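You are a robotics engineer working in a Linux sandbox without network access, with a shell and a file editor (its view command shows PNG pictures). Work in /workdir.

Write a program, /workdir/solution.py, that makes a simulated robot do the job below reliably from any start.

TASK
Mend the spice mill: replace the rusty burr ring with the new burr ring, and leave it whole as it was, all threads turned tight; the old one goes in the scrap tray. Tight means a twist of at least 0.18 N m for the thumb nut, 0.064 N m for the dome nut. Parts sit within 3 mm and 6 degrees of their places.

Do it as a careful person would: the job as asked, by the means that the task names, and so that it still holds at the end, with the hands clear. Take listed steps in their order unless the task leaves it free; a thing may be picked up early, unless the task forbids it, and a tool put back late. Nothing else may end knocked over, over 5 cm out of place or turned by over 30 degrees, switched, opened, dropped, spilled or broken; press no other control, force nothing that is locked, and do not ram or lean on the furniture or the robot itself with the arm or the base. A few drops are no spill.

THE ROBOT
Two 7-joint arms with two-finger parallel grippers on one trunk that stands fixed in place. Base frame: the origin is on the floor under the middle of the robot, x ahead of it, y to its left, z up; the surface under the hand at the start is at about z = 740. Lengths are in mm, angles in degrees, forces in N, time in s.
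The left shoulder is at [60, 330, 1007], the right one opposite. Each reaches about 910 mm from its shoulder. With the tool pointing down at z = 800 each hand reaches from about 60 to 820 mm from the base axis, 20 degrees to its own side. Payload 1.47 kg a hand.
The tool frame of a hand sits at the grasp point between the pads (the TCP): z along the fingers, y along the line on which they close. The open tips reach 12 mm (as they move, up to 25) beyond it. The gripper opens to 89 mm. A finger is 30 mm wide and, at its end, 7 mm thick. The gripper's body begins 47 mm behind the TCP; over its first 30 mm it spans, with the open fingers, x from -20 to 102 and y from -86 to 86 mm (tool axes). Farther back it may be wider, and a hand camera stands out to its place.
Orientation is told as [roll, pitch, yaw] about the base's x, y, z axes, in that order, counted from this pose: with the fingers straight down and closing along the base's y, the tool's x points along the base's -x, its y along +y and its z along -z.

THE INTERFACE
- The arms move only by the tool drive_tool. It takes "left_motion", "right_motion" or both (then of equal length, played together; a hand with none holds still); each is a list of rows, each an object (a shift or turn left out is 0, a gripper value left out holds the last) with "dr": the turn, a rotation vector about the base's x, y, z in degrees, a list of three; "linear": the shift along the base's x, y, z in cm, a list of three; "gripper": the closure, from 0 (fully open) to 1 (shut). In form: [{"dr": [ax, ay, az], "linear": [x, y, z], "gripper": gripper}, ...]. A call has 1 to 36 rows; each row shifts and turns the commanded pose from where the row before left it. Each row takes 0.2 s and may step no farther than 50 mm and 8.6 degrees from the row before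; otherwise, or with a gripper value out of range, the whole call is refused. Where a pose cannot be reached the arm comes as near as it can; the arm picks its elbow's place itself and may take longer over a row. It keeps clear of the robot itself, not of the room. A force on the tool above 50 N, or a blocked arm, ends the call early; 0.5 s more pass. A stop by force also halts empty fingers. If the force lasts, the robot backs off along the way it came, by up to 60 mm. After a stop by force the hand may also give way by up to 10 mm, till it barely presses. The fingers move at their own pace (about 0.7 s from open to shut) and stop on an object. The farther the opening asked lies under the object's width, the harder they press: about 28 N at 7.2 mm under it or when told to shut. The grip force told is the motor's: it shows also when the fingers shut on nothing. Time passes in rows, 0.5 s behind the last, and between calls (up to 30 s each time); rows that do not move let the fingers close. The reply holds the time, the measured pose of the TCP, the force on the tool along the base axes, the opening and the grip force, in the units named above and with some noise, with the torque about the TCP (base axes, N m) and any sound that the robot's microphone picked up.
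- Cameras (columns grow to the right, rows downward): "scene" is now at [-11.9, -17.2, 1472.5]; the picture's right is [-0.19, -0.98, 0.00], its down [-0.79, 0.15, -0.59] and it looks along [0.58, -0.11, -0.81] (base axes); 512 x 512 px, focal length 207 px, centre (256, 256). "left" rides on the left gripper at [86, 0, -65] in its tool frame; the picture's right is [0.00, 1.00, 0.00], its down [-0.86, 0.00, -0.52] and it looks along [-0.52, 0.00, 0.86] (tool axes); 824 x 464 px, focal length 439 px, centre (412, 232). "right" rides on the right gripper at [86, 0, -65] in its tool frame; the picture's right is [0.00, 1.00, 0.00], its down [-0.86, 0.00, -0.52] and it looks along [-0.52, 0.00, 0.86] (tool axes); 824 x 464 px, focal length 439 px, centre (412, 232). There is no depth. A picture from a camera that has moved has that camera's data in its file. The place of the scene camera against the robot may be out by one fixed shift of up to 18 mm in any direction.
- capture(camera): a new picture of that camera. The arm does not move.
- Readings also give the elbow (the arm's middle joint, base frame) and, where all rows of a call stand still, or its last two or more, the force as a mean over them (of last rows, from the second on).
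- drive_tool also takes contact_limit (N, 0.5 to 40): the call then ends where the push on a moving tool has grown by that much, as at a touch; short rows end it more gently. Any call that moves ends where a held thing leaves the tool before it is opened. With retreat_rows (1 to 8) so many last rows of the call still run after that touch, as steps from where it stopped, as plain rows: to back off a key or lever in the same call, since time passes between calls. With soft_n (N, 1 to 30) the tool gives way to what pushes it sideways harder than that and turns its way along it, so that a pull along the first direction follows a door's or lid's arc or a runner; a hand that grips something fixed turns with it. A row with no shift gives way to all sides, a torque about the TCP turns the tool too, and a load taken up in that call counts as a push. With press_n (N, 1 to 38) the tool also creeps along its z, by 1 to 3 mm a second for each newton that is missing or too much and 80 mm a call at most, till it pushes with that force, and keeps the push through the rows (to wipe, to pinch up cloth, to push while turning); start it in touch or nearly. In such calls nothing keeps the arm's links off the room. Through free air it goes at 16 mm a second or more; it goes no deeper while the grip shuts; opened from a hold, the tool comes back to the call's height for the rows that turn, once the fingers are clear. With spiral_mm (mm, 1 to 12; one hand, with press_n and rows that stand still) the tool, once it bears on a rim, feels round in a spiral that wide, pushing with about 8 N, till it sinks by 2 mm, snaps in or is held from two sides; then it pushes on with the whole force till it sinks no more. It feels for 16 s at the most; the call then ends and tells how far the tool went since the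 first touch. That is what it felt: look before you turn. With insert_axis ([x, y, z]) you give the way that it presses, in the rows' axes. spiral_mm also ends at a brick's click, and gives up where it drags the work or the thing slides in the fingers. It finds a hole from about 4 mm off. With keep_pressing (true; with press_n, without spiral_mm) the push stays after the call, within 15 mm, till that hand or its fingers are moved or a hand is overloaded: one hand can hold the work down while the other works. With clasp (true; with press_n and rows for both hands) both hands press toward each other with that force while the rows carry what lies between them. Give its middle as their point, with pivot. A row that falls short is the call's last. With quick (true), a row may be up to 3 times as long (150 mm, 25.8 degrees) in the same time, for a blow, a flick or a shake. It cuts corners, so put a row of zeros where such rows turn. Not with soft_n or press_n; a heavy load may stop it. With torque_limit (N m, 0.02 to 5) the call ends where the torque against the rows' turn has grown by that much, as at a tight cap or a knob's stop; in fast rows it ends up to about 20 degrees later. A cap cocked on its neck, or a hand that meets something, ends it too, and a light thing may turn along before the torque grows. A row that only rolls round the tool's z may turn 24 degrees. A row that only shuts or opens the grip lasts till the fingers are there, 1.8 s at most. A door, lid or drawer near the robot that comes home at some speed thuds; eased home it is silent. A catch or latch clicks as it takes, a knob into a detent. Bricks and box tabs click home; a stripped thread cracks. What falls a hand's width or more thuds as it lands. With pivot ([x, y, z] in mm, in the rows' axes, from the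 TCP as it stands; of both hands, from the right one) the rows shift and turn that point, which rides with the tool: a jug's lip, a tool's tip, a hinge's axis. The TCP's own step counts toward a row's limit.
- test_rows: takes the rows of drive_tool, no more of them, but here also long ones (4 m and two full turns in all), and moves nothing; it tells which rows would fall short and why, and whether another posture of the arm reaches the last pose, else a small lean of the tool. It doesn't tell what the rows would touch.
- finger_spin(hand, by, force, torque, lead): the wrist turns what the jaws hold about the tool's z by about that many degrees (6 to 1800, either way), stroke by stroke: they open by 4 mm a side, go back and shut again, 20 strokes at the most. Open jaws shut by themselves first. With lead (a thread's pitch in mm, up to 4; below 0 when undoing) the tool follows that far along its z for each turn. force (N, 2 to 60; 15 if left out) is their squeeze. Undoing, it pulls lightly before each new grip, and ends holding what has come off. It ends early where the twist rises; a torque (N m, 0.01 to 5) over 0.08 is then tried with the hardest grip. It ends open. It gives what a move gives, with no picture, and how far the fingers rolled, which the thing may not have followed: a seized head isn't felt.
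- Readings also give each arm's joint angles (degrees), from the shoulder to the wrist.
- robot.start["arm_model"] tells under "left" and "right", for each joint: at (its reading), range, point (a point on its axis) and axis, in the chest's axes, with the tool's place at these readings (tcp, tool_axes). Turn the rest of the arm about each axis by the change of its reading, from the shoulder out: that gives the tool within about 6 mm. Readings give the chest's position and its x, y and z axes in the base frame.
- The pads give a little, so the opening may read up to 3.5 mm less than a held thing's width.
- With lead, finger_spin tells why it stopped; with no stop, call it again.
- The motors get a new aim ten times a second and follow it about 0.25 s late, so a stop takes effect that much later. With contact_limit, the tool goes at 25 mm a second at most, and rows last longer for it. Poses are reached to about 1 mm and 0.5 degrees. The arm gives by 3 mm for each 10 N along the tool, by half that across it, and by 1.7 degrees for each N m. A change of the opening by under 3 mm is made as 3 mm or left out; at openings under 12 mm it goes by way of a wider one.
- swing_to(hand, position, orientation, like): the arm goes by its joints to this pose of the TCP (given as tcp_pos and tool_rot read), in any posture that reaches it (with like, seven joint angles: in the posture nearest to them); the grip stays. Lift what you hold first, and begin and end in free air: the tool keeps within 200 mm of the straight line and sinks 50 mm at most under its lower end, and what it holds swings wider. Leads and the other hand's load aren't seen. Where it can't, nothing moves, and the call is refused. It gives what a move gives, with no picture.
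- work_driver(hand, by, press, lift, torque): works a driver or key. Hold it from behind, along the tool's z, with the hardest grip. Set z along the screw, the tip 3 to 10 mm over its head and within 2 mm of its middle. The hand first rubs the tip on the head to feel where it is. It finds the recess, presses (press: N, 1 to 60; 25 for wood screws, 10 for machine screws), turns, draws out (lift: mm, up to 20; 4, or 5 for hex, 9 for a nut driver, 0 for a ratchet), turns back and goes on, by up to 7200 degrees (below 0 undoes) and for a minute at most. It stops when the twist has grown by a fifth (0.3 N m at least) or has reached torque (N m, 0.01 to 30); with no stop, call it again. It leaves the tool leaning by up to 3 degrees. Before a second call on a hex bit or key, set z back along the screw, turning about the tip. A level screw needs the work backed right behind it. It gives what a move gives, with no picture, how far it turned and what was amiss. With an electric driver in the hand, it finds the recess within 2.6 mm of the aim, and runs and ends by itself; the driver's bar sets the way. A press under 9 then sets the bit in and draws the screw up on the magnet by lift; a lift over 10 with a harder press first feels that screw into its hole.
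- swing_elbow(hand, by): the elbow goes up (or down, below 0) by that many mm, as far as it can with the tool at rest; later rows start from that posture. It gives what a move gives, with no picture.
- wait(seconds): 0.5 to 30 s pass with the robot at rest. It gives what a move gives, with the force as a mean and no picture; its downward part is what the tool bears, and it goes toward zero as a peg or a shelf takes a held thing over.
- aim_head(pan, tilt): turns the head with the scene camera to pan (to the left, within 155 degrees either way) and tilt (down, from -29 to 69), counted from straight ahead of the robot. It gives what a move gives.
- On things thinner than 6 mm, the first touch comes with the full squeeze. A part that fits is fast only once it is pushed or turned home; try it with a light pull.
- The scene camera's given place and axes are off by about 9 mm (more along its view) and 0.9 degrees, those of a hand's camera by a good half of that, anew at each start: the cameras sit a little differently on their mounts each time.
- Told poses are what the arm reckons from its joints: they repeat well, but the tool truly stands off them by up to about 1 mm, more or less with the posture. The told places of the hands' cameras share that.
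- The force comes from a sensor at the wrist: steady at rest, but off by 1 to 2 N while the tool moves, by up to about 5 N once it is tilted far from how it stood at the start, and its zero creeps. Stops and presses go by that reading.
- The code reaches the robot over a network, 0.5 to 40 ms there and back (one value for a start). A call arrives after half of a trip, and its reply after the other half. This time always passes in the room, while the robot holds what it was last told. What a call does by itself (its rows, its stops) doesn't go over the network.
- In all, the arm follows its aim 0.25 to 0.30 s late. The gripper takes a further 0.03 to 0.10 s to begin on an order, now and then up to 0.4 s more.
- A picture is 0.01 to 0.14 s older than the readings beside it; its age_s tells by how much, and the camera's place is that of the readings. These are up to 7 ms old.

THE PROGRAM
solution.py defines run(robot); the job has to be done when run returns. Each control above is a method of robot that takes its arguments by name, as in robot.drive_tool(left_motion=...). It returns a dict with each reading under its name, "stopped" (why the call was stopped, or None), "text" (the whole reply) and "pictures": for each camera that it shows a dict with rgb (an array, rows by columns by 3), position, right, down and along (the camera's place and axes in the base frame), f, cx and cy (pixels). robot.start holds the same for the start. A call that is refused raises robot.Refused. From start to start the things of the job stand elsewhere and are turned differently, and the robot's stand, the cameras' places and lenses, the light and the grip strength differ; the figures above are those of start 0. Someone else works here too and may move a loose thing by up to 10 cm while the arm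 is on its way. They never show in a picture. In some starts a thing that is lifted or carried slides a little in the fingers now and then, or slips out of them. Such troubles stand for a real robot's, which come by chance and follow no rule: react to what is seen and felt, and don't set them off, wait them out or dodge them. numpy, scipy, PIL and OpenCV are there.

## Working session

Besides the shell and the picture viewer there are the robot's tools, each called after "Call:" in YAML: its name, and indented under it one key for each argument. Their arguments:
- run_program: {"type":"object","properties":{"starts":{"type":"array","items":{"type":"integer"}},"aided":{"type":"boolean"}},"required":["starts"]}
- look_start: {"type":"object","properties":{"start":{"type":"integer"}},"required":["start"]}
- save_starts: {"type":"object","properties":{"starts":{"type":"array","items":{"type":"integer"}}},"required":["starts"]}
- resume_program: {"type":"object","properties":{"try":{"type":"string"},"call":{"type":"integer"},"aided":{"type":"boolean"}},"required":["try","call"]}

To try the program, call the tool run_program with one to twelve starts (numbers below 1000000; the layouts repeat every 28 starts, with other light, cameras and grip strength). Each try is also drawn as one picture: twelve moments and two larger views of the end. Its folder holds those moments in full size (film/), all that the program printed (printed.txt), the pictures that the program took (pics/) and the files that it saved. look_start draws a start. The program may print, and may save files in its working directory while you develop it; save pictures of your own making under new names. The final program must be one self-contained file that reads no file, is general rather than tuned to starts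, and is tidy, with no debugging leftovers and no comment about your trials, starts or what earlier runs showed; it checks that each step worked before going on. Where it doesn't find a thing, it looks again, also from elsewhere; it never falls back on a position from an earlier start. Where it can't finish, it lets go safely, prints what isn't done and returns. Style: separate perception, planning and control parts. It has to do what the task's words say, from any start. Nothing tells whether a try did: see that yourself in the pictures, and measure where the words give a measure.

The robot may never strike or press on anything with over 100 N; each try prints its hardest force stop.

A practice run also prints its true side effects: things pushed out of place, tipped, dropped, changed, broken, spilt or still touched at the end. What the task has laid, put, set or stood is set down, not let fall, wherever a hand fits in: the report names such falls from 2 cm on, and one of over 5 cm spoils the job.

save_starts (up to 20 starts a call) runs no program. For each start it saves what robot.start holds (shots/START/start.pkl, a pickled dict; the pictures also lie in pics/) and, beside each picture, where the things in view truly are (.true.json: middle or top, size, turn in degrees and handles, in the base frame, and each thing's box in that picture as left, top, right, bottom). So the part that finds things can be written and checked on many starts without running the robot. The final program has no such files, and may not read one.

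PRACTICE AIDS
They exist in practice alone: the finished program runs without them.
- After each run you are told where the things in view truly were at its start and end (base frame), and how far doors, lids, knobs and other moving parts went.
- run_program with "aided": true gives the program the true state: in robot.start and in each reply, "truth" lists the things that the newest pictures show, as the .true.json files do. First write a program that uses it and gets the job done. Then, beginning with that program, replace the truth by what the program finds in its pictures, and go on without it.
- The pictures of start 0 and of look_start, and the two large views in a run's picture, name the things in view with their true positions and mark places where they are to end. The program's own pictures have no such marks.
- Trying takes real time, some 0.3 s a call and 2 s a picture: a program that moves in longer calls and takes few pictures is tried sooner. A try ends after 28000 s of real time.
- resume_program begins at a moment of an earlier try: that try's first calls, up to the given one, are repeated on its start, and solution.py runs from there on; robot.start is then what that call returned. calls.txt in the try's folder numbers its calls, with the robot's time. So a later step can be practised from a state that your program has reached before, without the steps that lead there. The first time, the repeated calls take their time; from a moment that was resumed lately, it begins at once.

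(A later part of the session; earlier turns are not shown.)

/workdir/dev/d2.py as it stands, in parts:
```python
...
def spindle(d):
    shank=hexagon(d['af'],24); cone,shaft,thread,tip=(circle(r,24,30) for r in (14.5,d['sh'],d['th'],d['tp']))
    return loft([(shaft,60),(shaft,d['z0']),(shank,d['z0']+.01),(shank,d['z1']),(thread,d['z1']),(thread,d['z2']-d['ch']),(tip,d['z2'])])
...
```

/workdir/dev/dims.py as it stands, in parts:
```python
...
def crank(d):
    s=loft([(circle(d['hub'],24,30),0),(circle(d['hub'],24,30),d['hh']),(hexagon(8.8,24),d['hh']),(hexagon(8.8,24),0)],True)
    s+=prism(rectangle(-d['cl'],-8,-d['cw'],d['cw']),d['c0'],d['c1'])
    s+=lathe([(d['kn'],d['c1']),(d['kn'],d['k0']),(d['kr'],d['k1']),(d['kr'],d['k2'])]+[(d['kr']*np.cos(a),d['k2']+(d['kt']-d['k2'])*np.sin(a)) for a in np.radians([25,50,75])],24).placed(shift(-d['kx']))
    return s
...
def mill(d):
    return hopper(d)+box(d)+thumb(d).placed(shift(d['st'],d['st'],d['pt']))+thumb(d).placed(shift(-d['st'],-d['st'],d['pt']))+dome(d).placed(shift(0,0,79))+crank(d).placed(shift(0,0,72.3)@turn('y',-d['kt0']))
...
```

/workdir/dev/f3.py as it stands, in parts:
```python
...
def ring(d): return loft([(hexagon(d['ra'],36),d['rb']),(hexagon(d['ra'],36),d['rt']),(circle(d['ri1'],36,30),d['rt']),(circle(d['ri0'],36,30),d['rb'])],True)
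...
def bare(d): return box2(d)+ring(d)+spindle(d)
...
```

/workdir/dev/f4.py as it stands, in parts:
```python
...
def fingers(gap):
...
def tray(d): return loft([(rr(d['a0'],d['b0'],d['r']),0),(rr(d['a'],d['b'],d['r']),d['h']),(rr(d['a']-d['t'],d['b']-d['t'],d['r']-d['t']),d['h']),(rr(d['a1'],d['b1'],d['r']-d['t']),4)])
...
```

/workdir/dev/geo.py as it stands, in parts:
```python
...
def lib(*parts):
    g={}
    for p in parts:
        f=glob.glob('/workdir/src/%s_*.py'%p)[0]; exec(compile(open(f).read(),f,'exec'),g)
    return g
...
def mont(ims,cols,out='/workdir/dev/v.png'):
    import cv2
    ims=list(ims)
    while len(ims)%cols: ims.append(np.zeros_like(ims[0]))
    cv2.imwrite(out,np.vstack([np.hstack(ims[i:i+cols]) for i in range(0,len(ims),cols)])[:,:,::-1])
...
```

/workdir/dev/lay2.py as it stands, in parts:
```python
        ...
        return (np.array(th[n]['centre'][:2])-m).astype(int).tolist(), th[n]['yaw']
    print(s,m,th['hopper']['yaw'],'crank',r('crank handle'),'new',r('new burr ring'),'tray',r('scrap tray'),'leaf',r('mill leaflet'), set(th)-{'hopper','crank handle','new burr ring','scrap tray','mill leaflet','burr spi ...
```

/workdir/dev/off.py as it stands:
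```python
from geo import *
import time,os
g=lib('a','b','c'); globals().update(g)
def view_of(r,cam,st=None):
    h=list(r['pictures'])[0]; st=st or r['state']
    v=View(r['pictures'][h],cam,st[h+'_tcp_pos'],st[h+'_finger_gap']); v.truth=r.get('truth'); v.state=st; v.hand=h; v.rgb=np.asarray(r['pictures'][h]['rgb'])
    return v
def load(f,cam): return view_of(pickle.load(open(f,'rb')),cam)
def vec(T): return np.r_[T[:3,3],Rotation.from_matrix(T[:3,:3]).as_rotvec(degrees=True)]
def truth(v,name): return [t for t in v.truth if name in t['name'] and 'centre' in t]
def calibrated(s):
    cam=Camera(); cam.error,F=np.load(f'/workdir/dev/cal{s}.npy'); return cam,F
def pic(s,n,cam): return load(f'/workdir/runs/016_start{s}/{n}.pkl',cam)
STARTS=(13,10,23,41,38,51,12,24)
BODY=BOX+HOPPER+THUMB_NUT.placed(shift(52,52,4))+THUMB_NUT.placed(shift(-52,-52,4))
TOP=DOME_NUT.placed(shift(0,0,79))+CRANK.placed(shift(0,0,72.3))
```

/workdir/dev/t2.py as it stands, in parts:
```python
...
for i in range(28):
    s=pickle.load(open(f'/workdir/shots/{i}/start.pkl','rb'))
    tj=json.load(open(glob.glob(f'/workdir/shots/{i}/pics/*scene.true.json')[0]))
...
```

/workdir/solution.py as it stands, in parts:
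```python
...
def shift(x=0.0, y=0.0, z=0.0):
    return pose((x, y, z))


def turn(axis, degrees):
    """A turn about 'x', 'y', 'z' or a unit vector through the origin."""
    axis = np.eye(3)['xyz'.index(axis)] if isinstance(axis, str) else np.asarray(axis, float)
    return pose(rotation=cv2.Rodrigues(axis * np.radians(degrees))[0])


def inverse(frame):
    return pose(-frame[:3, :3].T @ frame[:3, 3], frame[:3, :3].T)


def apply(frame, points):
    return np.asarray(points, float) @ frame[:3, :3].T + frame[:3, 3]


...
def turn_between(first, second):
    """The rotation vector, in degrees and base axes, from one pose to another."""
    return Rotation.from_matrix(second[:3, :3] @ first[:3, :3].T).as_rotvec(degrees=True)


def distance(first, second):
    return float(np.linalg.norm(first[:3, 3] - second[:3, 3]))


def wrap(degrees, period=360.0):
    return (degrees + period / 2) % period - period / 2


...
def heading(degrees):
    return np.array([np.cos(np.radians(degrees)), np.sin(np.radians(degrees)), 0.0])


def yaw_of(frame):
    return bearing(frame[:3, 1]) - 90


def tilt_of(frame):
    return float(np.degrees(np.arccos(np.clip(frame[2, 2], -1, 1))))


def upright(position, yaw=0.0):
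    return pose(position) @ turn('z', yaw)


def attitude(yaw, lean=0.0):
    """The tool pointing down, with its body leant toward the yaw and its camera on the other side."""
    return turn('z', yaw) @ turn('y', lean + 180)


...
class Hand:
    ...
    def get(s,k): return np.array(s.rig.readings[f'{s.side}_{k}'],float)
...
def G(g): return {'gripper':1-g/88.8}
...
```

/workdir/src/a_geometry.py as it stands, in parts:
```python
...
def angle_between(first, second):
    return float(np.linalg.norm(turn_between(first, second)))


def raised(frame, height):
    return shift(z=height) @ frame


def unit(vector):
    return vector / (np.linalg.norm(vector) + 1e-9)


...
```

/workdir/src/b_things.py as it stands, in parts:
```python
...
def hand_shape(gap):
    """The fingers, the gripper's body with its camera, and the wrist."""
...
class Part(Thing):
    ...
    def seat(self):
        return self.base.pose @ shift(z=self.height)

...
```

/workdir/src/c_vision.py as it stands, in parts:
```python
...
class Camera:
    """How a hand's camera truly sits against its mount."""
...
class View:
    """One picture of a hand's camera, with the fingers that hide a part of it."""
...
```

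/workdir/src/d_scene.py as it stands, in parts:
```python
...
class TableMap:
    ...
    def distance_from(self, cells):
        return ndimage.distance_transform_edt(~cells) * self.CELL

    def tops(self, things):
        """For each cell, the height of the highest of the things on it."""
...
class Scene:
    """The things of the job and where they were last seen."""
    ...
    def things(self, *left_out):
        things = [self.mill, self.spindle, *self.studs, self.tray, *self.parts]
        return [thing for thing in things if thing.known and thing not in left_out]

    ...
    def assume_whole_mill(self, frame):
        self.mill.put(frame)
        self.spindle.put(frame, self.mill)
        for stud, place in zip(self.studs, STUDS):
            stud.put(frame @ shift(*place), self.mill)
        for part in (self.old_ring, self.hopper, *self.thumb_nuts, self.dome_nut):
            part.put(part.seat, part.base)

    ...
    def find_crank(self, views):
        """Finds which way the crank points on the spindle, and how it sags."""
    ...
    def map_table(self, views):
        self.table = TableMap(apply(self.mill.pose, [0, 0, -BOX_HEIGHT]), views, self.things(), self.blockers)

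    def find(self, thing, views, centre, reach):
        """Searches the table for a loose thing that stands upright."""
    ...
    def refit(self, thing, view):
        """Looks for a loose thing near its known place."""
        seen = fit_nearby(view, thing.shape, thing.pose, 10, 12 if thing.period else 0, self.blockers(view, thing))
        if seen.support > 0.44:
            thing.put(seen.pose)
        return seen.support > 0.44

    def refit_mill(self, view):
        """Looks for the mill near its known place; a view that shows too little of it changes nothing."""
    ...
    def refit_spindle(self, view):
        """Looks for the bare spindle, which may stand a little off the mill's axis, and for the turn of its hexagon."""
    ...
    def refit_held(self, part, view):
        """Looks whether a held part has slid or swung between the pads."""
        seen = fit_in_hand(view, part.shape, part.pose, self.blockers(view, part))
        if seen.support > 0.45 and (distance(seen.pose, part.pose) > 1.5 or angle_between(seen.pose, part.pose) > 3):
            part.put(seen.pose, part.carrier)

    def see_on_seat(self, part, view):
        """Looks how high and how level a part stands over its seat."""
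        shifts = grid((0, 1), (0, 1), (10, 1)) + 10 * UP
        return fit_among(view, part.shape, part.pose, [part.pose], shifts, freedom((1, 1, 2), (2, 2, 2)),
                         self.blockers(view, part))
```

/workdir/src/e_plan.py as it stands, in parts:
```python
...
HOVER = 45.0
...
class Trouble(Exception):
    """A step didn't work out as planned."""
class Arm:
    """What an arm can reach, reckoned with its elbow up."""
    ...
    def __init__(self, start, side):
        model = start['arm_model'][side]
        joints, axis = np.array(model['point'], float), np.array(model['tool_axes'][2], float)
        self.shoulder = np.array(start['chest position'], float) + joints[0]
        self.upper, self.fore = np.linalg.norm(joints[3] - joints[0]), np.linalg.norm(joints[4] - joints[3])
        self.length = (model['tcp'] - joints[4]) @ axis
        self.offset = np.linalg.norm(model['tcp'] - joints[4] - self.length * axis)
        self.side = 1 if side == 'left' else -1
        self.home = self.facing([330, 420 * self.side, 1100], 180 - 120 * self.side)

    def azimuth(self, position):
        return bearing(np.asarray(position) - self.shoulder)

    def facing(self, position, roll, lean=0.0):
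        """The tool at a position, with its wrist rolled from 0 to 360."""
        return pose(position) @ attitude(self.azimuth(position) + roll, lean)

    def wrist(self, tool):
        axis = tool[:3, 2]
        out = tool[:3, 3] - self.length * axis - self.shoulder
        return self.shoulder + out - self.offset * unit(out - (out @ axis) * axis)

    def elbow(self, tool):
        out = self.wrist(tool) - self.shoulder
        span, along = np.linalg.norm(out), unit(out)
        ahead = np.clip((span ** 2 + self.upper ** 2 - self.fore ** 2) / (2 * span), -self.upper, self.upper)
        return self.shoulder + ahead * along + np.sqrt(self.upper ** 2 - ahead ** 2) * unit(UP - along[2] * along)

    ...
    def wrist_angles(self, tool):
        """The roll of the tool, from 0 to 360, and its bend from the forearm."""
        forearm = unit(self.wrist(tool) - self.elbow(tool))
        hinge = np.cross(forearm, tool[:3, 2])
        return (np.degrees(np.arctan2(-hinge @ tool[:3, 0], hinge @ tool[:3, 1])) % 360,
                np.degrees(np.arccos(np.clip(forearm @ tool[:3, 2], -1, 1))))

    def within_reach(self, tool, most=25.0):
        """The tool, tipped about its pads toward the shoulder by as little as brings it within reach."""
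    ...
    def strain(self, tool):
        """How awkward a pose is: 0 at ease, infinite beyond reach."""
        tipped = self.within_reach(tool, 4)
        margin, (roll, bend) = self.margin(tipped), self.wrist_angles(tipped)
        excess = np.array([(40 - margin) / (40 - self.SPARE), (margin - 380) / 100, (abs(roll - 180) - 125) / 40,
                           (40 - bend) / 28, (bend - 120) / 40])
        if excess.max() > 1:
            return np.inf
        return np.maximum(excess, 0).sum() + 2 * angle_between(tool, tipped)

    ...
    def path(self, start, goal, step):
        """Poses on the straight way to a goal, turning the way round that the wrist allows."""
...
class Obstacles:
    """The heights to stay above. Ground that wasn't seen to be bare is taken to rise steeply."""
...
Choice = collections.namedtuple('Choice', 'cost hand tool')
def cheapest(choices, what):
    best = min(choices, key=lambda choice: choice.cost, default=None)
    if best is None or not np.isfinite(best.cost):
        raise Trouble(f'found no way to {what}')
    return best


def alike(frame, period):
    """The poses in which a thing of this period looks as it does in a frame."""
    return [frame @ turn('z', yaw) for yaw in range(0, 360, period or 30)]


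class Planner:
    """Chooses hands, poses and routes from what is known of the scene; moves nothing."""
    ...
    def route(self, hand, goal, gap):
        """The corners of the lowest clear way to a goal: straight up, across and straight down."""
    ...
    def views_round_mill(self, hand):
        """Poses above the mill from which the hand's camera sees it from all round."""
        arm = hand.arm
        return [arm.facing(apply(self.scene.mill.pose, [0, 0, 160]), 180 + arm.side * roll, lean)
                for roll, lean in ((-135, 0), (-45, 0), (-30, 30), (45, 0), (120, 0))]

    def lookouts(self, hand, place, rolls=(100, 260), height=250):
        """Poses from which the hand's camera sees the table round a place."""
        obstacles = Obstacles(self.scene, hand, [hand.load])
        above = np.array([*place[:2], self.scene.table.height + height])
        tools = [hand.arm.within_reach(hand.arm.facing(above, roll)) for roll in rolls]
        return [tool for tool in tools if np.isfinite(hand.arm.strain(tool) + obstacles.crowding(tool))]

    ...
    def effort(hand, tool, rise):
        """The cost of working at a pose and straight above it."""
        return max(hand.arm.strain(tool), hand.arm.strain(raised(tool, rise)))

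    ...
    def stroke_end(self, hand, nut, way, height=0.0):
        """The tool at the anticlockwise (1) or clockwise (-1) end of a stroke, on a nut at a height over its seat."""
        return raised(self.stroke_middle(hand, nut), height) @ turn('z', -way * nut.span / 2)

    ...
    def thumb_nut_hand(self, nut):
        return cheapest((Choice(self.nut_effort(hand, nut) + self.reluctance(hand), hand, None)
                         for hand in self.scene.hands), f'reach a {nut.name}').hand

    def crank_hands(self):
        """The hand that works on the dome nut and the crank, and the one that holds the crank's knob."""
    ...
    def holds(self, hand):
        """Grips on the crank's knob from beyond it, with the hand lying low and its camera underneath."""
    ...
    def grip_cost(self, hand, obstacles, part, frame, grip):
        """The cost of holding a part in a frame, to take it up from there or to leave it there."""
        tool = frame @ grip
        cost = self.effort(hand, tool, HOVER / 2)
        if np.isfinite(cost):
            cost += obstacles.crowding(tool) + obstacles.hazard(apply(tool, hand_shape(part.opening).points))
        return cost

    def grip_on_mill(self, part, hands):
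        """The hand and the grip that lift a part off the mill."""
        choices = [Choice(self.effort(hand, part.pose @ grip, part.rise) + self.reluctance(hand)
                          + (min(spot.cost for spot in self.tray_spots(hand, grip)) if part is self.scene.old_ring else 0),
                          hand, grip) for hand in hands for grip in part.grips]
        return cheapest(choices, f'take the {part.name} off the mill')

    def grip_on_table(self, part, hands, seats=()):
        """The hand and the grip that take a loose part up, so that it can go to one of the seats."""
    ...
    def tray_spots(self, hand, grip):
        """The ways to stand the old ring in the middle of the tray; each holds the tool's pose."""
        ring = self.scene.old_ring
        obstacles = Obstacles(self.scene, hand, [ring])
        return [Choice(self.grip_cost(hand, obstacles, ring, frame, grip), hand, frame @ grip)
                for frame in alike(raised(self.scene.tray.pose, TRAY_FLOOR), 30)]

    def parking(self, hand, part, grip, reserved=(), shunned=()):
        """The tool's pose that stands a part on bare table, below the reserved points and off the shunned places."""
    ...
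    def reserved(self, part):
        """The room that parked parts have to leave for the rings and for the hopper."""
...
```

```bash
cd /workdir; python - <<'EOF'
p='src/e_plan.py'; s=open(p).read()
s=s.replace("""        self.length = (model""","""        self.droop = np.degrees(np.arccos(abs(unit(joints[4] - joints[3]) @ model['axis'][4])))
        self.length = (model""")
s=s.replace("""        forearm = unit(self.wrist(tool) - self.elbow(tool))
""","""        wrist = self.wrist(tool)
        forearm = apply(turn(heading(self.azimuth(wrist) + 90), self.droop), unit(wrist - self.elbow(tool)))
""")
s=s.replace("(40 - bend) / 28, (bend - 120) / 40]","(35 - bend) / 27, (bend - 120) / 40]")
open(p,'w').write(s)
EOF
cat > src/f_control.py <<'EOF'


# ======================================================================================
# Control: the hands
# ======================================================================================

FULL_GAP = 88.8
SQUEEZE = 9.0
STILL = {}


class Slip(Trouble):
    """A held part has left the fingers."""


class Rig:
    """The robot and its latest readings."""

    def __init__(self, robot):
        self.robot, self.readings = robot, dict(robot.start)

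    def call(self, control, **arguments):
        reply = getattr(self.robot, control)(**arguments)
        self.readings.update(reply)
        return reply


def grip_row(gap):
    return {'gripper': float(np.clip(1 - gap / FULL_GAP, 0, 1))}


class Hand:
    """One arm with its gripper and camera. Its aim is the pose that it was last told to take."""

    def __init__(self, rig, side):
        self.rig, self.side = rig, side
        self.arm = Arm(rig.readings, side)
        self.camera = Camera()
        self.aim = self.pose
        self.load = None

    def read(self, name):
        return np.array(self.rig.readings[f'{self.side}_{name}'], float)

    @property
    def pose(self):
        rotation = Rotation.from_euler('xyz', self.read('tool_rot'), degrees=True).as_matrix()
        return pose(self.read('tcp_pos'), rotation) @ turn('y', 180)

    @property
    def gap(self):
        return float(self.read('finger_gap'))

    @property
    def shape(self):
        return hand_shape(round(self.gap))

    def look(self):
        picture = self.rig.call('capture', camera=self.side)['pictures'][self.side]
        return View(picture, self.camera, self.read('tcp_pos'), self.gap)

    def drive(self, rows, **options):
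        """Plays rows; returns why they were stopped, or None."""
        for first in range(0, len(rows), 36):
            stopped = self.rig.call('drive_tool', **{f'{self.side}_motion': rows[first:first + 36]}, **options)['stopped']
            if stopped:
                break
        for row in rows:
            rotation = Rotation.from_rotvec(row.get('dr', [0, 0, 0]), degrees=True).as_matrix()
            self.aim = pose(self.aim[:3, 3] + 10 * np.array(row.get('linear', [0, 0, 0])), rotation @ self.aim[:3, :3])
        reached = self.pose
        if stopped or 'press_n' in options or distance(reached, self.aim) > 1:
            self.aim[:3, 3] = reached[:3, 3]
        if stopped or angle_between(reached, self.aim) > 0.5:
            self.aim[:3, :3] = reached[:3, :3]
        self.check_load()
        return stopped

    def check_load(self):
        part = self.load
        if part and self.gap < part.width - SQUEEZE / 2:
            part.put(part.pose)
            self.load, part.lost = None, True
            raise Slip(f'the {part.name} slipped out of the fingers')

    def rows(self, start, goal, step):
        poses = [start, *self.arm.path(start, goal, step)]
        return [{'linear': ((there - here)[:3, 3] / 10).tolist(), 'dr': turn_between(here, there).tolist()}
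                for here, there in zip(poses, poses[1:])]

    def at(self, goal, slack=1.2):
        return distance(self.pose, goal) < slack and angle_between(self.pose, goal) < 0.7 * slack

    def go(self, goal, step=30.0, slack=1.2, **options):
        """Moves straight through free air, and makes sure that the tool got there."""
        for attempt in range(4):
            if self.at(goal, slack if attempt else 0.5):
                return
            if attempt == 2:
                self.ease()
            stopped = self.drive(self.rows(self.aim, goal, step) + [STILL], **options)
            if stopped and 'force' in stopped:
                raise Trouble(f'the {self.side} hand met something on its way')
        if not self.at(goal, 2.5 * slack):
            raise Trouble(f'the {self.side} hand did not get where it was sent')

    def follow(self, corners, gap=None):
        """Travels up, across and down, feeling its way on the last stretch."""
        up, over, goal = corners
        step = 22.0 if self.load else 35.0
        if not self.at(up, 3):
            self.go(up, step, 3)
        if gap is not None:
            self.set_gap(gap)
        self.go(over, step, 3)
        self.ease()
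        if distance(over, goal) > 70:
            self.go(self.arm.within_reach(raised(goal, 60)), step, 3)
        self.go(goal, 5, contact_limit=10)

    def swing(self, goal, joints):
        """Goes by the joints to a pose, in the posture nearest to the given one."""
        angles = Rotation.from_matrix((goal @ turn('y', 180))[:3, :3]).as_euler('xyz', degrees=True)
        try:
            self.rig.call('swing_to', hand=self.side, position=goal[:3, 3].tolist(), orientation=angles.tolist(),
                          like=[float(joint) for joint in joints])
        except self.rig.robot.Refused:
            return False
        self.aim = goal.copy() if self.at(goal, 1) else self.pose
        self.check_load()
        return True

    def ease(self):
        """Brings an elbow that has drifted sideways back up, in small steps that leave the tool in place."""
        for _ in range(6):
            joints = self.read('joint angles')
            if abs(joints[2]) < 20:
                return
            joints[[0, 2]] += np.clip(joints[2], -20, 20) * np.array([1, -1])
            if not self.swing(self.aim, joints):
                return

    def swing_home(self):
        """Goes from any start to the home pose, by a way that stays high."""
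        home, side = self.arm.home, self.arm.side
        self.go(raised(self.aim, max(home[2, 3] + 40 - self.aim[2, 3], 0)), slack=10)
        joints = [-side * self.arm.azimuth(home[:3, 3]), -35, 0, 125, 0, 95, -120]
        if not self.swing(raised(home, 40), joints):
            self.go(pose(raised(home, 40)[:3, 3], self.aim[:3, :3]), slack=40)
            self.swing(raised(home, 40), joints)
        self.go(home, slack=3)

    def set_gap(self, gap):
        if abs(gap - self.gap) > 1.5:
            self.drive([grip_row(gap)])

    def close_on(self, width, squeeze=SQUEEZE):
        """Shuts the fingers; tells whether something of this width is between them."""
        self.drive([grip_row(width - squeeze)])
        return -SQUEEZE / 2 < self.gap - width < 4

    def take(self, part):
        """From now on the part rides in this hand, and its loss is noticed."""
        part.put(part.pose, self)
        self.load = part

    def release(self, frame, carrier=None):
        part, self.load = self.load, None
        part.put(frame, carrier)
        self.set_gap(part.opening)

    def feel_to(self, goal, limit, slow):
        """Moves toward a goal, slowly on the last stretch, till it touches; returns how far it stopped short."""
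        goal = self.arm.within_reach(goal, 4)
        for attempt in range(5):
            before, way = self.pose, (goal - self.aim)[:3, 3]
            near, rows = self.aim, []
            if attempt == 0 and np.linalg.norm(way) > slow + 4:
                near = pose(goal[:3, 3] - slow * unit(way), goal[:3, :3])
                rows = self.rows(self.aim, near, 4.5)
            stopped = self.drive(rows + self.rows(near, goal, 1.2), contact_limit=limit)
            if not stopped or distance(self.pose, goal) < 1 or (attempt and distance(before, self.pose) < 1):
                break
        return distance(self.pose, goal)

    def lift(self, height, limit):
        """Pulls straight up; tells whether nothing held the hand back."""
        goal = self.arm.within_reach(raised(self.aim, height), 4)
        for _ in range(3):
            stopped = self.drive(self.rows(self.aim, goal, 3 if limit > 5 else 1.5) + [STILL], contact_limit=limit)
            if not stopped or 'force' in stopped:
                break
        return distance(self.pose, goal) < 3

    def spiral(self, width):
        """Feels round for the hole that the held part goes into."""
        self.drive([STILL] * 3, press_n=6, spiral_mm=width, insert_axis=[0, 0, -1])

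    def roll_rows(self, degrees, step):
        """Rows that turn the tool about its own axis; anticlockwise as seen from above counts up."""
        count = int(np.ceil(abs(degrees) / step))
        return [{'dr': (-self.aim[:3, 2] * degrees / count).tolist()} for _ in range(count)]

    def twist(self, count):
        """The mean of some readings of the torque about the upright, at rest."""
        readings = []
        for _ in range(count):
            self.drive([STILL])
            readings.append(self.read('torque')[2])
        return float(np.mean(readings))


class Strokes:
    """Turns a nut between the two ends of a stroke, following its thread up or down."""

    def __init__(self, hand, nut, start, way):
        self.hand, self.nut, self.start, self.way = hand, nut, start, way
        self.turned = 0.0
        self.zero = 0.0

    @property
    def done(self):
        """How far the present stroke has come."""
        middle = self.way * self.nut.span / 2
        return self.way * (middle + wrap(yaw_of(self.hand.aim) - yaw_of(self.start) - middle))

    @property
    def turns(self):
        return (self.turned + self.done) / 360

    def turn_to(self, angle, step=22.0, **options):
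        """Rolls to an angle along the stroke; tells whether the torque stopped it."""
        for _ in range(4):
            if abs(angle - self.done) < 1:
                return False
            stopped = self.hand.drive(self.hand.roll_rows(self.way * (angle - self.done), step) + [STILL], **options)
            if stopped and 'torque' in stopped:
                return True
            if stopped and 'force' in stopped:
                break
        if abs(angle - self.done) > 5:
            raise Trouble(f'the hand was held up while turning the {self.nut.name}')
        return False

    def take_new_grip(self, squeeze=SQUEEZE, tare=False):
        hand, nut = self.hand, self.nut
        self.turned += self.done
        hand.set_gap(nut.opening)
        self.turn_to(0)
        follow = raised(self.start, self.way * min(self.turned / 360, nut.turns))
        if not hand.at(follow, 0.9):
            hand.drive(hand.rows(hand.aim, follow, 5))
        if tare:
            self.zero = hand.twist(6)
        if not hand.close_on(nut.width, squeeze):
            raise Trouble(f'the {nut.name} is not between the fingers')

    def undo(self):
        """Unscrews till a light pull lifts the nut off; it is then in the hand."""
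        hand, nut = self.hand, self.nut
        while True:
            self.turn_to(nut.span)
            if self.turns > nut.turns + 0.6:
                nut.put(raised(nut.seat, nut.turns), nut.base)
                hand.take(nut)
                before = hand.aim.copy()
                if hand.lift(8, 3.5):
                    return
                hand.go(before, 3, slack=2)
                hand.load = None
                nut.put(raised(nut.seat, nut.turns), nut.base)
            if self.turns > nut.turns + 5:
                raise Trouble(f'the {nut.name} does not come off')
            self.take_new_grip()

    def run_down(self):
        """Screws on briskly, with an easy grip, till the nut is near its seat."""
        nut = self.nut
        while self.turns + nut.span / 360 < nut.turns - 0.6:
            self.turn_to(nut.span)
            if self.hand.read('torque')[2] > 0.12:
                return
            self.take_new_grip(6)

    def tighten(self):
        """Turns on till the twist rises, then in small steps till it is firm; returns the twist."""
        hand, nut = self.hand, self.nut
        self.take_new_grip(tare=True)
        twist, held = 0.0, 0.0
        while self.turns < nut.turns + 3:
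            if self.done > nut.span - 3:
                self.take_new_grip()
            if twist < 0.05:
                self.turn_to(nut.span, 6, torque_limit=0.08)
            else:
                hand.drive(hand.roll_rows(-2.5, 3))
            twist = hand.twist(4) - self.zero
            if twist > nut.firm - 0.03:
                twist = (twist + hand.twist(4) - self.zero) / 2
            held = held + 2.5 if twist > nut.tight + 0.03 else 0.0
            if twist > nut.firm or held > 25:
                return twist
        raise Trouble(f'the {nut.name} does not come tight')
EOF
cat > src/g_job.py <<'EOF'


# ======================================================================================
# The job
# ======================================================================================

class Job:
    """The steps of the repair. Each picks up from the present state, so that it can be tried again."""

    def __init__(self, robot):
        rig = Rig(robot)
        self.hands = [Hand(rig, 'left'), Hand(rig, 'right')]
        self.scene = Scene(self.hands)
        self.planner = Planner(self.scene)
        self.worker = self.holder = self.last_looker = None
        self.crank_yaw = 0.0

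    def steps(self):
        scene = self.scene
        off = [scene.dome_nut, scene.crank, *scene.thumb_nuts, scene.hopper, scene.old_ring]
        on = [scene.new_ring, *reversed(off[:-1])]
        return ([('look over the mill and the table', self.survey)]
                + [(f'take off the {part.name}', functools.partial(self.take_off, part)) for part in off]
                + [(f'put on the {part.name}', functools.partial(self.put_on, part)) for part in on]
                + [('clear the hands', self.clear_hands)])

    def run(self):
        steps = self.steps()
        for number, (name, step) in enumerate(steps):
            if not self.attempt(name, step, 5):
                self.attempt('let go safely', self.let_go, 2)
                print('Not done:', '; '.join(name for name, _ in steps[number:]))
                return
        print('The mill is mended, and the rusty ring is in the scrap tray.')

    def attempt(self, name, step, tries):
        for _ in range(tries):
            try:
                step()
                return True
            except (Trouble, self.hands[0].rig.robot.Refused) as trouble:
                print(f'Trying to {name}: {trouble}.')
        return False

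    # ---- moving about

    def travel(self, hand, goal, gap=None):
        hand.follow(self.planner.route(hand, goal, hand.gap if gap is None else gap), gap)

    def send_home(self, hand):
        if not hand.at(hand.arm.home, 10):
            self.travel(hand, hand.arm.home)

    def employ(self, hand):
        """Makes room for a hand, and sees to it that its camera is calibrated."""
        for other in self.hands:
            if other is not hand and other is not self.holder:
                self.send_home(other)
        if not hand.camera.calibrated:
            self.calibrate(hand)
        return hand

    def free_hands(self):
        return [hand for hand in self.hands if hand is not self.holder]

    # ---- looking

    def survey(self):
        hand, scene = self.hands[0], self.scene
        for each in reversed(self.hands):
            each.set_gap(FULL_GAP)
            each.swing_home()
        scene.assume_whole_mill(shift(600, 0, TABLE_HEIGHT + BOX_HEIGHT))
        views = [self.find_mill(hand)]
        scene.map_table([])
        round_views = self.calibrate(hand)
        if not scene.find_crank(round_views):
            raise Trouble('the crank was not seen')
        self.crank_yaw = yaw_of(scene.crank.pose) - yaw_of(scene.mill.pose)
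        centre = scene.mill.pose[:3, 3]
        views += round_views + self.look_round(hand, centre - [170, 0, 0], (260, 100))
        scene.map_table(views)
        for thing in (scene.tray, scene.new_ring):
            if not scene.find(thing, views, centre, 300):
                views += self.search_for(hand, thing, centre)
        scene.map_table(views)

    def find_mill(self, hand):
        """Looks down from high above till the mill is in view."""
        for x, y in ((470, 70), (470, -120), (470, 260), (330, 70), (600, 70)):
            hand.go(hand.arm.within_reach(hand.arm.facing([x, y, 1120], 50)), slack=10)
            hand.ease()
            view = hand.look()
            if self.scene.find_mill(view, [x + 130, y]):
                return view
        raise Trouble('the mill was not seen')

    def calibrate(self, hand):
        views = []
        for tool in self.planner.views_round_mill(hand):
            self.travel(hand, tool, FULL_GAP)
            views.append(hand.look())
        if not self.scene.calibrate(views):
            self.regain_mill(hand)
            raise Trouble('the mill was not where it had been seen')
        self.last_looker = hand
        return views

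    def look_round(self, hand, place, rolls):
        views = []
        for tool in self.planner.lookouts(hand, place, rolls):
            self.travel(hand, tool, None if hand.load else FULL_GAP)
            views.append(hand.look())
        return views

    def search_for(self, hand, thing, centre):
        """Looks for a loose thing from more and more sides of a place; returns the views that it took."""
        thing.lost, views = True, []
        for offset in ((0, 0), (-150, 0), (150, 0), (0, 120), (0, -90)):
            views += self.look_round(hand, centre[:2] + offset, (100, 220))
            if views and self.scene.find(thing, views[-4:], centre, 300):
                return views
        raise Trouble(f'the {thing.name} was not found')

    def regain_mill(self, hand):
        hand.go(hand.arm.within_reach(raised(hand.aim, 1120 - hand.aim[2, 3])), slack=10)
        self.find_mill(hand)

    def check_mill(self, hand):
        """Looks at the mill from where the hand is, and from another side if that fails."""
        scene, start = self.scene, hand.aim.copy()
        view = hand.look()
        if not scene.refit_mill(view):
            self.travel(hand, hand.arm.within_reach(self.planner.views_round_mill(hand)[1] @ shift(z=-60)))
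            if not scene.refit_mill(hand.look()):
                self.regain_mill(hand)
                raise Trouble('the mill was not where it had been seen')
            self.travel(hand, start)
        self.last_looker = hand
        return view

    # ---- holding the crank, so that the spindle stands still

    def hold_crank(self, hand):
        if self.holder:
            return
        tool = cheapest(self.planner.holds(hand), 'hold the crank').tool
        self.travel(hand, tool @ shift(z=-70), 50)
        if hand.feel_to(tool, 5, 0) > 4 or not hand.close_on(24, 6):
            self.back_off_crank(hand)
            raise Trouble('the knob of the crank was not between the fingers')
        self.holder = hand

    def back_off_crank(self, hand):
        hand.set_gap(50)
        hand.go(hand.aim @ shift(z=-70), 20, slack=5)
        self.holder = None
        self.send_home(hand)

    # ---- taking parts off

    def take_off(self, part):
        scene = self.scene
        if part.mounted:
            self.free(part)
        if part.carrier is None:
            self.pick_up(part, self.free_hands())
        if part is scene.crank and self.holder:
            self.back_off_crank(self.holder)
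        if part is scene.old_ring:
            self.scrap(part.carrier, part)
        else:
            self.park(part.carrier, part)

    def free(self, part):
        """Takes a part off the mill and lifts it clear."""
        scene, planner = self.scene, self.planner
        if part in (scene.dome_nut, scene.crank):
            if not self.holder:
                self.worker, holder = planner.crank_hands()
                self.send_home(self.employ(self.worker))
                self.hold_crank(holder)
            hands = [self.worker]
        else:
            hands = [planner.thumb_nut_hand(part)] if isinstance(part, Nut) else self.hands
        if isinstance(part, Nut):
            hand = self.employ(hands[0])
            start = self.close_on_mill(hand, part, lambda: planner.stroke_end(hand, part, -1, self.height_of(part)))
            Strokes(hand, part, start, 1).undo()
        else:
            _, hand, grip = planner.grip_on_mill(part, hands)
            self.close_on_mill(self.employ(hand), part, lambda: upright_grip(part.pose, grip))
            if part is scene.crank:
                self.back_off_crank(self.holder)
            hand.take(part)
        if not hand.lift(part.rise - self.height_of(part), 20):
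            hand.feel_to(raised(hand.aim, -self.height_of(part)), 5, 20)
            hand.release(part.pose, part.base)
            raise Trouble(f'the {part.name} caught on the mill')

    @staticmethod
    def height_of(part):
        return part.pose[2, 3] - part.seat[2, 3]

    def close_on_mill(self, hand, part, grip_pose):
        """Looks at the mill from over a mounted part, then grips the part; returns the tool's pose."""
        self.travel(hand, raised(grip_pose(), HOVER), part.opening)
        self.check_mill(hand)
        tool = hand.arm.within_reach(grip_pose(), 4)
        hand.go(hand.arm.within_reach(raised(tool, HOVER - 10)))
        if hand.feel_to(tool, 5, 6) > 2.5 or not hand.close_on(part.width):
            hand.set_gap(part.opening)
            raise Trouble(f'the {part.name} was not between the fingers')
        return tool

    def set_down(self, hand, tool, carrier=None):
        """Lowers the held part till it stands, and lets go; keeps hold if it doesn't land where it should."""
        part = hand.load
        hand.go(hand.arm.within_reach(raised(tool, HOVER - 15)))
        short = hand.feel_to(raised(tool, -8), 3, 16)
        if not 1 < short < 15:
            hand.go(hand.arm.within_reach(raised(tool, HOVER)), 15, slack=3)
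            return False
        hand.release(tool @ part.local, carrier)
        hand.go(hand.arm.within_reach(raised(tool, HOVER)), 15, slack=3)
        return True

    def park(self, hand, part):
        shunned = []
        for _ in range(3):
            tool = self.planner.parking(hand, part, inverse(part.local), self.planner.reserved(part), shunned)
            place = tool @ part.local
            self.travel(hand, raised(tool, HOVER))
            self.scene.refit_held(part, hand.look())
            if self.set_down(hand, place @ inverse(part.local)):
                return
            shunned.append(place[:3, 3])
        raise Trouble(f'the {part.name} found no footing on the table')

    def scrap(self, hand, ring):
        scene = self.scene

        def spot():
            return cheapest(self.planner.tray_spots(hand, inverse(ring.local)), 'reach the tray').tool

        if scene.tray.lost:
            self.search_for(hand, scene.tray, scene.tray.pose[:3, 3])
        self.travel(hand, raised(spot(), HOVER + 15))
        view = hand.look()
        scene.refit_held(ring, view)
        if not scene.refit(scene.tray, view):
            scene.tray.lost = True
            raise Trouble('the tray was not where it had been seen')
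        tool = spot()
        self.travel(hand, raised(tool, HOVER))
        if not self.set_down(hand, tool):
            raise Trouble('the ring found no footing in the tray')
        if not scene.refit(ring, hand.look()):
            ring.lost = True
            raise Trouble('the ring was not seen in the tray')

    # ---- putting parts on

    def pick_up(self, part, hands, seats=()):
        """Takes a loose part off the table, after a look at whether it is still there."""
        scene = self.scene
        for _ in range(4):
            if part.lost:
                self.search_for(self.employ(self.last_looker), part, part.pose[:3, 3])
            _, hand, grip = self.planner.grip_on_table(part, hands, seats)
            self.travel(self.employ(hand), raised(part.pose @ grip, HOVER), part.opening)
            if not scene.refit(part, hand.look()):
                part.lost = True
                continue
            tool = part.pose @ grip
            hand.go(hand.arm.within_reach(raised(tool, HOVER - 10)))
            if hand.feel_to(tool, 5, 6) < 2.5 and hand.close_on(part.width):
                hand.take(part)
                hand.go(hand.arm.within_reach(raised(tool, HOVER / 2)), 8, slack=3)
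                return
            hand.set_gap(part.opening)
        raise Trouble(f'the {part.name} could not be taken up')

    def put_on(self, part):
        scene, planner = self.scene, self.planner
        if part.mounted:
            self.free(part)
        if part.carrier is None:
            self.fetch(part)
        hand = part.carrier
        self.insert(hand, part)
        if isinstance(part, Nut):
            self.screw_down(hand, part)
        else:
            if part is scene.crank:
                self.bring_crank_round(hand)
            hand.release(upright(part.seat[:3, 3], yaw_of(part.pose)), part.base)
        hand.go(hand.arm.within_reach(raised(hand.aim, HOVER)), 15, slack=3)
        self.check_seat(hand, part)

    def fetch(self, part):
        """Takes a part up with a hand that has seen, with nothing in it, where the part is to go."""
        scene, planner = self.scene, self.planner
        if part in (scene.dome_nut, scene.crank):
            hand, seats = self.worker, ()
        elif isinstance(part, Nut):
            hand, seats = planner.thumb_nut_hand(part), ()
        else:
            if part.lost:
                self.search_for(self.employ(self.last_looker), part, part.pose[:3, 3])
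            seats = alike(part.seat, part.period)
            hand = planner.grip_on_table(part, self.hands, seats).hand
        self.employ(hand)
        if part in (scene.new_ring, scene.crank) or (part is scene.hopper and hand is not self.last_looker):
            above = pose(apply(scene.mill.pose, [0, 0, 128])) @ attitude(yaw_of(scene.mill.pose) + 180)
            self.travel(hand, above, 50)
            if not scene.refit_spindle(self.check_mill(hand)):
                raise Trouble('the spindle was not seen standing in the mill')
        self.pick_up(part, [hand], seats)

    def seat_pose(self, hand, part):
        """The tool's pose with the held part where it is to be brought: on its seat, or where its thread begins."""
        scene, grip = self.scene, inverse(part.local)
        if isinstance(part, Nut):
            start = self.planner.stroke_end(hand, part, 1)
            frame = raised(part.seat, part.turns)
            return frame @ turn('z', yaw_of(start) - yaw_of(frame @ grip)) @ grip
        if part is scene.crank:
            wanted = yaw_of(scene.mill.pose) + self.crank_yaw
            return min(alike(part.seat, 60), key=lambda frame: abs(wrap(yaw_of(frame) - wanted))) @ grip
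        return cheapest((Choice(self.planner.effort(hand, frame @ grip, part.rise)
                                + 0.3 * (part is scene.hopper and angle_between(frame, part.seat) > 90), hand, frame @ grip)
                         for frame in alike(part.seat, part.period)), f'bring the {part.name} to the mill').tool

    def insert(self, hand, part):
        """Lowers the held part onto the mill, feeling for its way where it sticks."""
        scene = self.scene
        rise = part.rise - (part.turns if isinstance(part, Nut) else 0)
        self.travel(hand, raised(self.seat_pose(hand, part), rise))
        view = hand.look()
        scene.refit_held(part, view)
        if not scene.refit_mill(view):
            self.check_mill(hand)
        if part.base is scene.spindle:
            scene.refit_spindle(view)
        tool = self.seat_pose(hand, part)
        offset = (scene.spindle.pose - scene.mill.pose)[:3, 3] * (part is scene.new_ring)
        hand.go(hand.arm.within_reach(pose(offset) @ raised(tool, rise), 4), 10)
        if not self.sink(hand, part, tool):
            hand.lift(rise - (hand.pose - tool)[2, 3], 20)
            raise Trouble(f'the {part.name} did not go onto its seat')

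    def sink(self, hand, part, tool):
        def left():
            return (hand.pose - tool)[2, 3]

        hand.feel_to(raised(tool, -4), 3, part.depth + 8)
        for width in (3, 4, 5):
            if left() < 2.5:
                break
            hand.spiral(width)
            if part is self.scene.crank and 2.5 <= left() < 9:
                self.feel_for_hexagon(hand, left)
        return left() < 2.5

    def feel_for_hexagon(self, hand, left):
        """Swings the crank to and fro on the spindle's hexagon, bearing on it lightly, till it drops."""
        axis = pose(self.scene.crank.pose[:3, 3])
        for angle in (6, -12, 18, -24, 30, -36):
            goal = axis @ turn('z', angle) @ inverse(axis) @ hand.aim
            hand.drive(hand.rows(hand.aim, goal, 1) + [STILL], press_n=3, insert_axis=[0, 0, -1])
            if left() < 2.5:
                return

    def bring_crank_round(self, hand):
        """Turns the crank and the spindle back to where the crank pointed, and hands the knob to the other hand."""
        scene = self.scene
        axis = pose(scene.crank.pose[:3, 3])
        angle = wrap(yaw_of(scene.mill.pose) + self.crank_yaw - yaw_of(scene.crank.pose))
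        count = int(abs(angle) / 4)
        for _ in range(count):
            hand.drive(hand.rows(hand.aim, axis @ turn('z', angle / count) @ inverse(axis) @ hand.aim, 3))
        self.hold_crank(next(other for other in self.hands if other is not hand))

    def screw_down(self, hand, nut):
        start = hand.aim.copy()
        hand.load = None
        nut.put(raised(nut.seat, nut.turns / 2), nut.base)
        strokes = Strokes(hand, nut, start, -1)
        strokes.run_down()
        twist = strokes.tighten()
        nut.put(nut.seat, nut.base)
        hand.set_gap(nut.opening)
        print(f'The {nut.name} is tight at {twist:.2f} N m after {strokes.turns:.1f} turns.')

    def check_seat(self, hand, part):
        view = self.check_mill(hand)
        seen = self.scene.see_on_seat(part, view)
        if seen.support > 0.4 and seen.pose[2, 3] - part.seat[2, 3] > 3.5:
            part.put(seen.pose, part.base)
            raise Trouble(f'the {part.name} stands too high')
        if part is self.scene.new_ring:
            self.scene.refit_spindle(view)

    # ---- the end

    def clear_hands(self):
        for hand in self.free_hands():
            self.send_home(hand)
        if self.holder:
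            self.back_off_crank(self.holder)

    def let_go(self):
        for hand in self.hands:
            if hand.load:
                self.park(hand, hand.load)
            elif hand is not self.holder:
                hand.set_gap(min(hand.gap + 12, FULL_GAP))
        if self.scene.table:
            self.clear_hands()


def upright_grip(frame, grip):
    """The tool's pose for a grip on a part, leaving aside any sag of the part."""
    return pose((frame @ grip)[:3, 3]) @ turn('z', yaw_of(frame)) @ pose(rotation=grip[:3, :3])


def run(robot):
    Job(robot).run()
EOF
cat > dev/probe.py <<'EOF'


# ---------------- development probe (not part of the final program)
import pickle as _pk, time as _tm, os as _os, traceback as _tb, builtins as _bi, sys as _sys
np.set_printoptions(suppress=True,precision=1,linewidth=220)
_REPLAY=globals().get('_REPLAY')      # (folder, calls)
class _Stop(BaseException): pass
class _Proxy:
    def __init__(s,robot,log):
        s._r=robot; s.n=0; s.log=log; s.rec=open('rec.pkl','wb'); s.Refused=robot.Refused; s.src=None; s.truth=[]; s.t=0
        s.start=robot.start
        if _REPLAY:
            s.src=open(_REPLAY[0]+'/rec.pkl','rb'); s.start=s._unpack(_pk.load(s.src)[2])
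        s._save('start',{},s.start)
    def _unpack(s,r):
        if isinstance(r,dict) and r.get('pictures'):
            r=dict(r); r['pictures']={k:{**p,'rgb':cv2.imdecode(p['rgb'],1)} for k,p in r['pictures'].items()}
        return r
    def _save(s,name,k,r):
        if isinstance(r,dict):
            r=dict(r)
            r['pictures']={c:{**p,'rgb':cv2.imencode('.png',np.asarray(p['rgb']))[1]} for c,p in (r.get('pictures') or {}).items()}
        _pk.dump((name,k,r),s.rec); s.rec.flush()
    def __getattr__(s,name):
        def f(**k):
            if s.src and s.n<_REPLAY[1]:
                try: n0,k0,r=_pk.load(s.src)
                except EOFError: raise _Stop('end of record')
                if n0!=name or [len(v) for v in k0.values() if isinstance(v,list)]!=[len(v) for v in k.values() if isinstance(v,list)]: raise _Stop('replay differs at call %d: %s / %s'%(s.n+1,n0,name))
                r=s._unpack(r)
            else:
                try: r=getattr(s._r,name)(**k)
                except s.Refused as e: r=str(e)
            s.n+=1; s._save(name,k,r)
            if isinstance(r,str): s.log('   %d %s REFUSED %s'%(s.n,name,r)); raise s.Refused(r)
            s.t=r.get('time',s.t)
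            if r.get('truth'): s.truth=r['truth']
            if name=='capture': s.log('   %d capture %s'%(s.n,k['camera'])); return r
            h=k.get('hand') or ('left' if 'left_motion' in k else 'right')
            ex=[l for l in r['text'].split('\n') if l and not l.startswith(('left_','right_','chest','head','time','left joints','right joints','stops so far'))]
            opt={a:b for a,b in k.items() if a in('contact_limit','torque_limit','press_n','spiral_mm')}
            s.log('   %d %s %s n%d %s t%.0f p%s r%s F%s Tz%.2f g%.1f j3=%.0f %s'%(s.n,name[:5],h[0],len(k.get(h+'_motion',[])),opt or '',s.t,r[h+'_tcp_pos'],r[h+'_tool_rot'],r[h+'_contact_force'],r[h+'_torque'][2],r[h+'_finger_gap'],r[h+'_joint angles'][2],' '.join(ex)[:170]))
            return r
        return f
def _show(x):
    if isinstance(x,Sighting): return 'seen(%s yaw %.1f tilt %.1f sup %.2f/%d)'%(x.pose[:3,3],yaw_of(x.pose),tilt_of(x.pose),x.support,x.points) if x.pose is not None else 'seen(None)'
    if isinstance(x,Choice): return 'choice(%.1f %s %s)'%(x.cost,x.hand.side,_show(x.tool))
    if isinstance(x,np.ndarray) and x.shape==(4,4): return '%s yaw %.0f tilt %.0f'%(x[:3,3],yaw_of(x),min(tilt_of(x),180-tilt_of(x)))
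    if isinstance(x,Thing): return x.name
    if isinstance(x,Hand): return x.side
    if isinstance(x,(bool,int,str,np.bool_)): return str(x)
    if isinstance(x,float): return '%.2f'%x
    return '.'
def run(robot):
    f=open('log.txt','w')
    def log(*a): _bi.print(*a,file=f,flush=True)
    px=_Proxy(robot,log); G=globals()
    def both(*a): log('PRINT',*a); _bi.print('[%d]'%px.n,*a)
    G['print']=both
    def wrapf(owner,name,enter):
        fn=owner[name] if isinstance(owner,dict) else getattr(owner,name)
        def w(*a,**k):
            if enter:
                log('==',name,*[_show(x) for x in a[1:]]); return fn(*a,**k)
            t=_tm.time(); r=fn(*a,**k); things=[x for x in a if isinstance(x,Thing)]; tr=''
            if things and things[0].local is not None:
                c=apply(things[0].pose,things[0].shape.middle); key={'spice mill':'mill box'}.get(things[0].name,things[0].name)
                ts=[q for q in px.truth if key in q['name'] and 'centre' in q]
                if ts: q=min(ts,key=lambda q:np.linalg.norm(q['centre']-c)); tr='ERR %s truth yaw %s tilt %s'%(c-q['centre'],q['yaw'],q['tilt'])
            log('  *',name,*[_show(x) for x in things],'->',_show(r),tr,'%.1fs'%(_tm.time()-t)); return r
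        if isinstance(owner,dict): owner[name]=w
        else: setattr(owner,name,w)
    for n in ('fit_among','search','calibrate','cheapest'):
        if n!='cheapest': wrapf(G,n,False)
    for n,v in list(vars(Job).items()):
        if callable(v) and not isinstance(v,staticmethod) and n not in('__init__','steps','run','attempt','free_hands','seat_pose','employ','travel'): wrapf(Job,n,True)
    for n in ('find','refit','refit_held','refit_spindle','see_on_seat','find_crank'): wrapf(Scene,n,False)
    for n in ('parking','grip_on_table'): wrapf(Planner,n,False)
    job=G['_JOB']=Job(px)
    try: job.run()
    except _Stop as e: both('STOP',e)
    except Exception: both(_tb.format_exc()[-900:])
    both('t=%.0f'%px.t)
EOF
cat > build.sh <<'EOF'
#!/bin/bash
# build.sh [final | probe | replay FOLDER CALLS]
cd /workdir; cat src/*.py > solution.py
if [ "$1" = replay ]; then echo "_REPLAY=('/workdir/runs/$2',$3)" >> solution.py; fi
if [ "$1" != final ]; then cat dev/probe.py >> solution.py; fi
python -m py_compile solution.py && wc -l solution.py
EOF
chmod +x build.sh; ./build.sh probe; python -m pyflakes solution.py 2>/dev/null | head
```

```text
2006 solution.py
```

```bash
cd /workdir/dev; cat > t12.py <<'EOF'
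from off import *
import json,types
g=lib('a','b','c','d','e','f'); globals().update(g)
class FH:
    def __init__(s,st,side): s.side=side; s.arm=Arm(st,side); s.camera=Camera(); s.pose=s.aim=s.arm.home; s.load=None; s.shape=hand_shape(89)
def allthings(i):
    out={}
    for f in glob.glob(f'/workdir/shots/{i}/pics/*.true.json'):
        tj=json.load(open(f)); tj=tj['things'] if isinstance(tj,dict) else tj
        for t in tj:
            if 'centre' in t: out[t['name']]=t
    return out
ims=[]
for i in [int(a) for a in sys.argv[1:]] or range(28):
    st=pickle.load(open(f'/workdir/shots/{i}/start.pkl','rb')); T=allthings(i); t0=time.time()
    hs=[FH(st,'left'),FH(st,'right')]; hs[0].camera.calibrated=True
    sc=Scene(hs); pl=Planner(sc); m=np.array([*T['hopper']['centre'][:2],822.])
    sc.assume_whole_mill(pose(m)); sc.crank.put(sc.crank.seat@turn('y',-2.6),sc.spindle)
    sc.tray.put(upright([*T['scrap tray']['centre'][:2],740],T['scrap tray']['yaw']))
    n=T['new burr ring']; sc.new_ring.put(upright([*n['centre'][:2],740],n['yaw']))
    sc.map_table([]); tb=sc.table; rel=tb.cells-m
    foot=T['mill leaflet']['centre'][1]+96-m[1]
    tb.bare=(rel[...,0]>-262)&(rel[...,0]<300)&(rel[...,1]>foot+8)&(rel[...,1]<153)&(tb.distance_from(tb.tops(sc.things())>740)>8)
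    tb.room=tb.distance_from(~tb.bare); tb.strangeness=tb.distance_from(tb.bare|(tb.distance_from(tb.tops(sc.things())>740)<24))
    out=[f'{i} m{m[:2]} r{n["centre"][:2]-m[:2]}']
    try:
        w,h=pl.crank_hands(); w.camera.calibrated=True; hold=cheapest(pl.holds(h),''); h.pose=hold.tool; out.append(f'W{w.side[0]} hold{hold.cost:.1f}')
        for part in sc.parts[:5]:
            if part is sc.dome_nut: hand=w; tool=pl.stroke_end(w,part,1)
            elif isinstance(part,Nut): hand=pl.thumb_nut_hand(part); tool=hand.arm.within_reach(pl.stroke_end(hand,part,1))
            else:
                h.pose=h.arm.home; c,hand,grip=pl.grip_on_mill(part,[w] if part is sc.crank else hs); tool=part.pose@grip
            hand.camera.calibrated=True
            hand.pose=hand.aim=tool; part.put(part.pose,hand); hand.load=part; hand.pose=hand.aim=raised(tool,part.rise)
            goal=pl.parking(hand,part,inverse(part.local),pl.reserved(part)); r=pl.route(hand,raised(goal,HOVER),part.width)
            P=goal@part.local; c=pl.grip_cost(hand,Obstacles(sc,hand,[part]),part,P,inverse(part.local))
            out.append(f'{part.name[:2]} {hand.side[0]} {(apply(P,part.shape.middle)-m)[:2].round()} y{yaw_of(goal):.0f} c{c:.1f}')
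            part.put(P); hand.load=None; hand.pose=hand.aim=hand.arm.home
        c,hand,grip=pl.grip_on_mill(sc.old_ring,hs); tool=sc.old_ring.pose@grip; ts=cheapest(pl.tray_spots(hand,grip),'tray')
        out.append(f'old {hand.side[0]} y{yaw_of(tool):.0f} c{c:.1f} tray y{yaw_of(ts.tool):.0f}'); sc.old_ring.put(ts.tool@inverse(grip))
        c,hand,grip=pl.grip_on_table(sc.new_ring,hs,alike(sc.new_ring.seat,60)); out.append(f'new {hand.side[0]} y{yaw_of(sc.new_ring.pose@grip):.0f} c{c:.1f}')
    except Trouble as e: out.append('TROUBLE '+str(e))
    print(*out,'%.0fs'%(time.time()-t0),sep='|',flush=True)
    im=np.zeros(tb.bare.shape+(3,),np.uint8); im[tb.bare]=(70,110,70); tp=tb.tops(sc.things())-740; im[tp>0]=np.clip(100+tp[tp>0],0,255)[:,None]*np.array([1,.6,.4])
    ims.append(cv2.resize(im[215:65:-1,190:90:-1],None,fx=1.7,fy=1.7,interpolation=cv2.INTER_NEAREST))
mont(ims,7)
EOF
timeout 560 python t12.py 2>&1 | sed 's/\[ */[/g; s/\. */ /g; s/ \]/]/g; s/  */ /g' | cut -c1-250
```

```text
0 m[555 -30] r[173 -19]|Wl hold0 6|do l [64 128] y-246 c0 6|cr l [128 80] y-120 c0 0|th l [136 96] y-95 c0 0|th l [-64 -128] y55 c0 0|TROUBLE found no way to take up the new burr ring|10s
1 m[555 20] r[262 15]|Wl hold0 3|TROUBLE found no way to put the hopper down|2s
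2 m[555 170] r[26 -134]|Wl hold0 0|do l [88 120] y-138 c0 0|cr l [120 -112] y-180 c0 0|th l [128 -72] y-155 c0 0|th l [-64 -128] y55 c0 0|ho l [168 24] y-180 c0 0|old l y90 c0 8 tray y60|new l y-141 c0 3|6s
Traceback (most recent call last):
 File "/workdir/dev/t12 py", line 22, in <module>
 foot=T['mill leaflet']['centre'][1]+96-m[1]
 ~^^^^^^^^^^^^^^^^
KeyError: 'mill leaflet'
```

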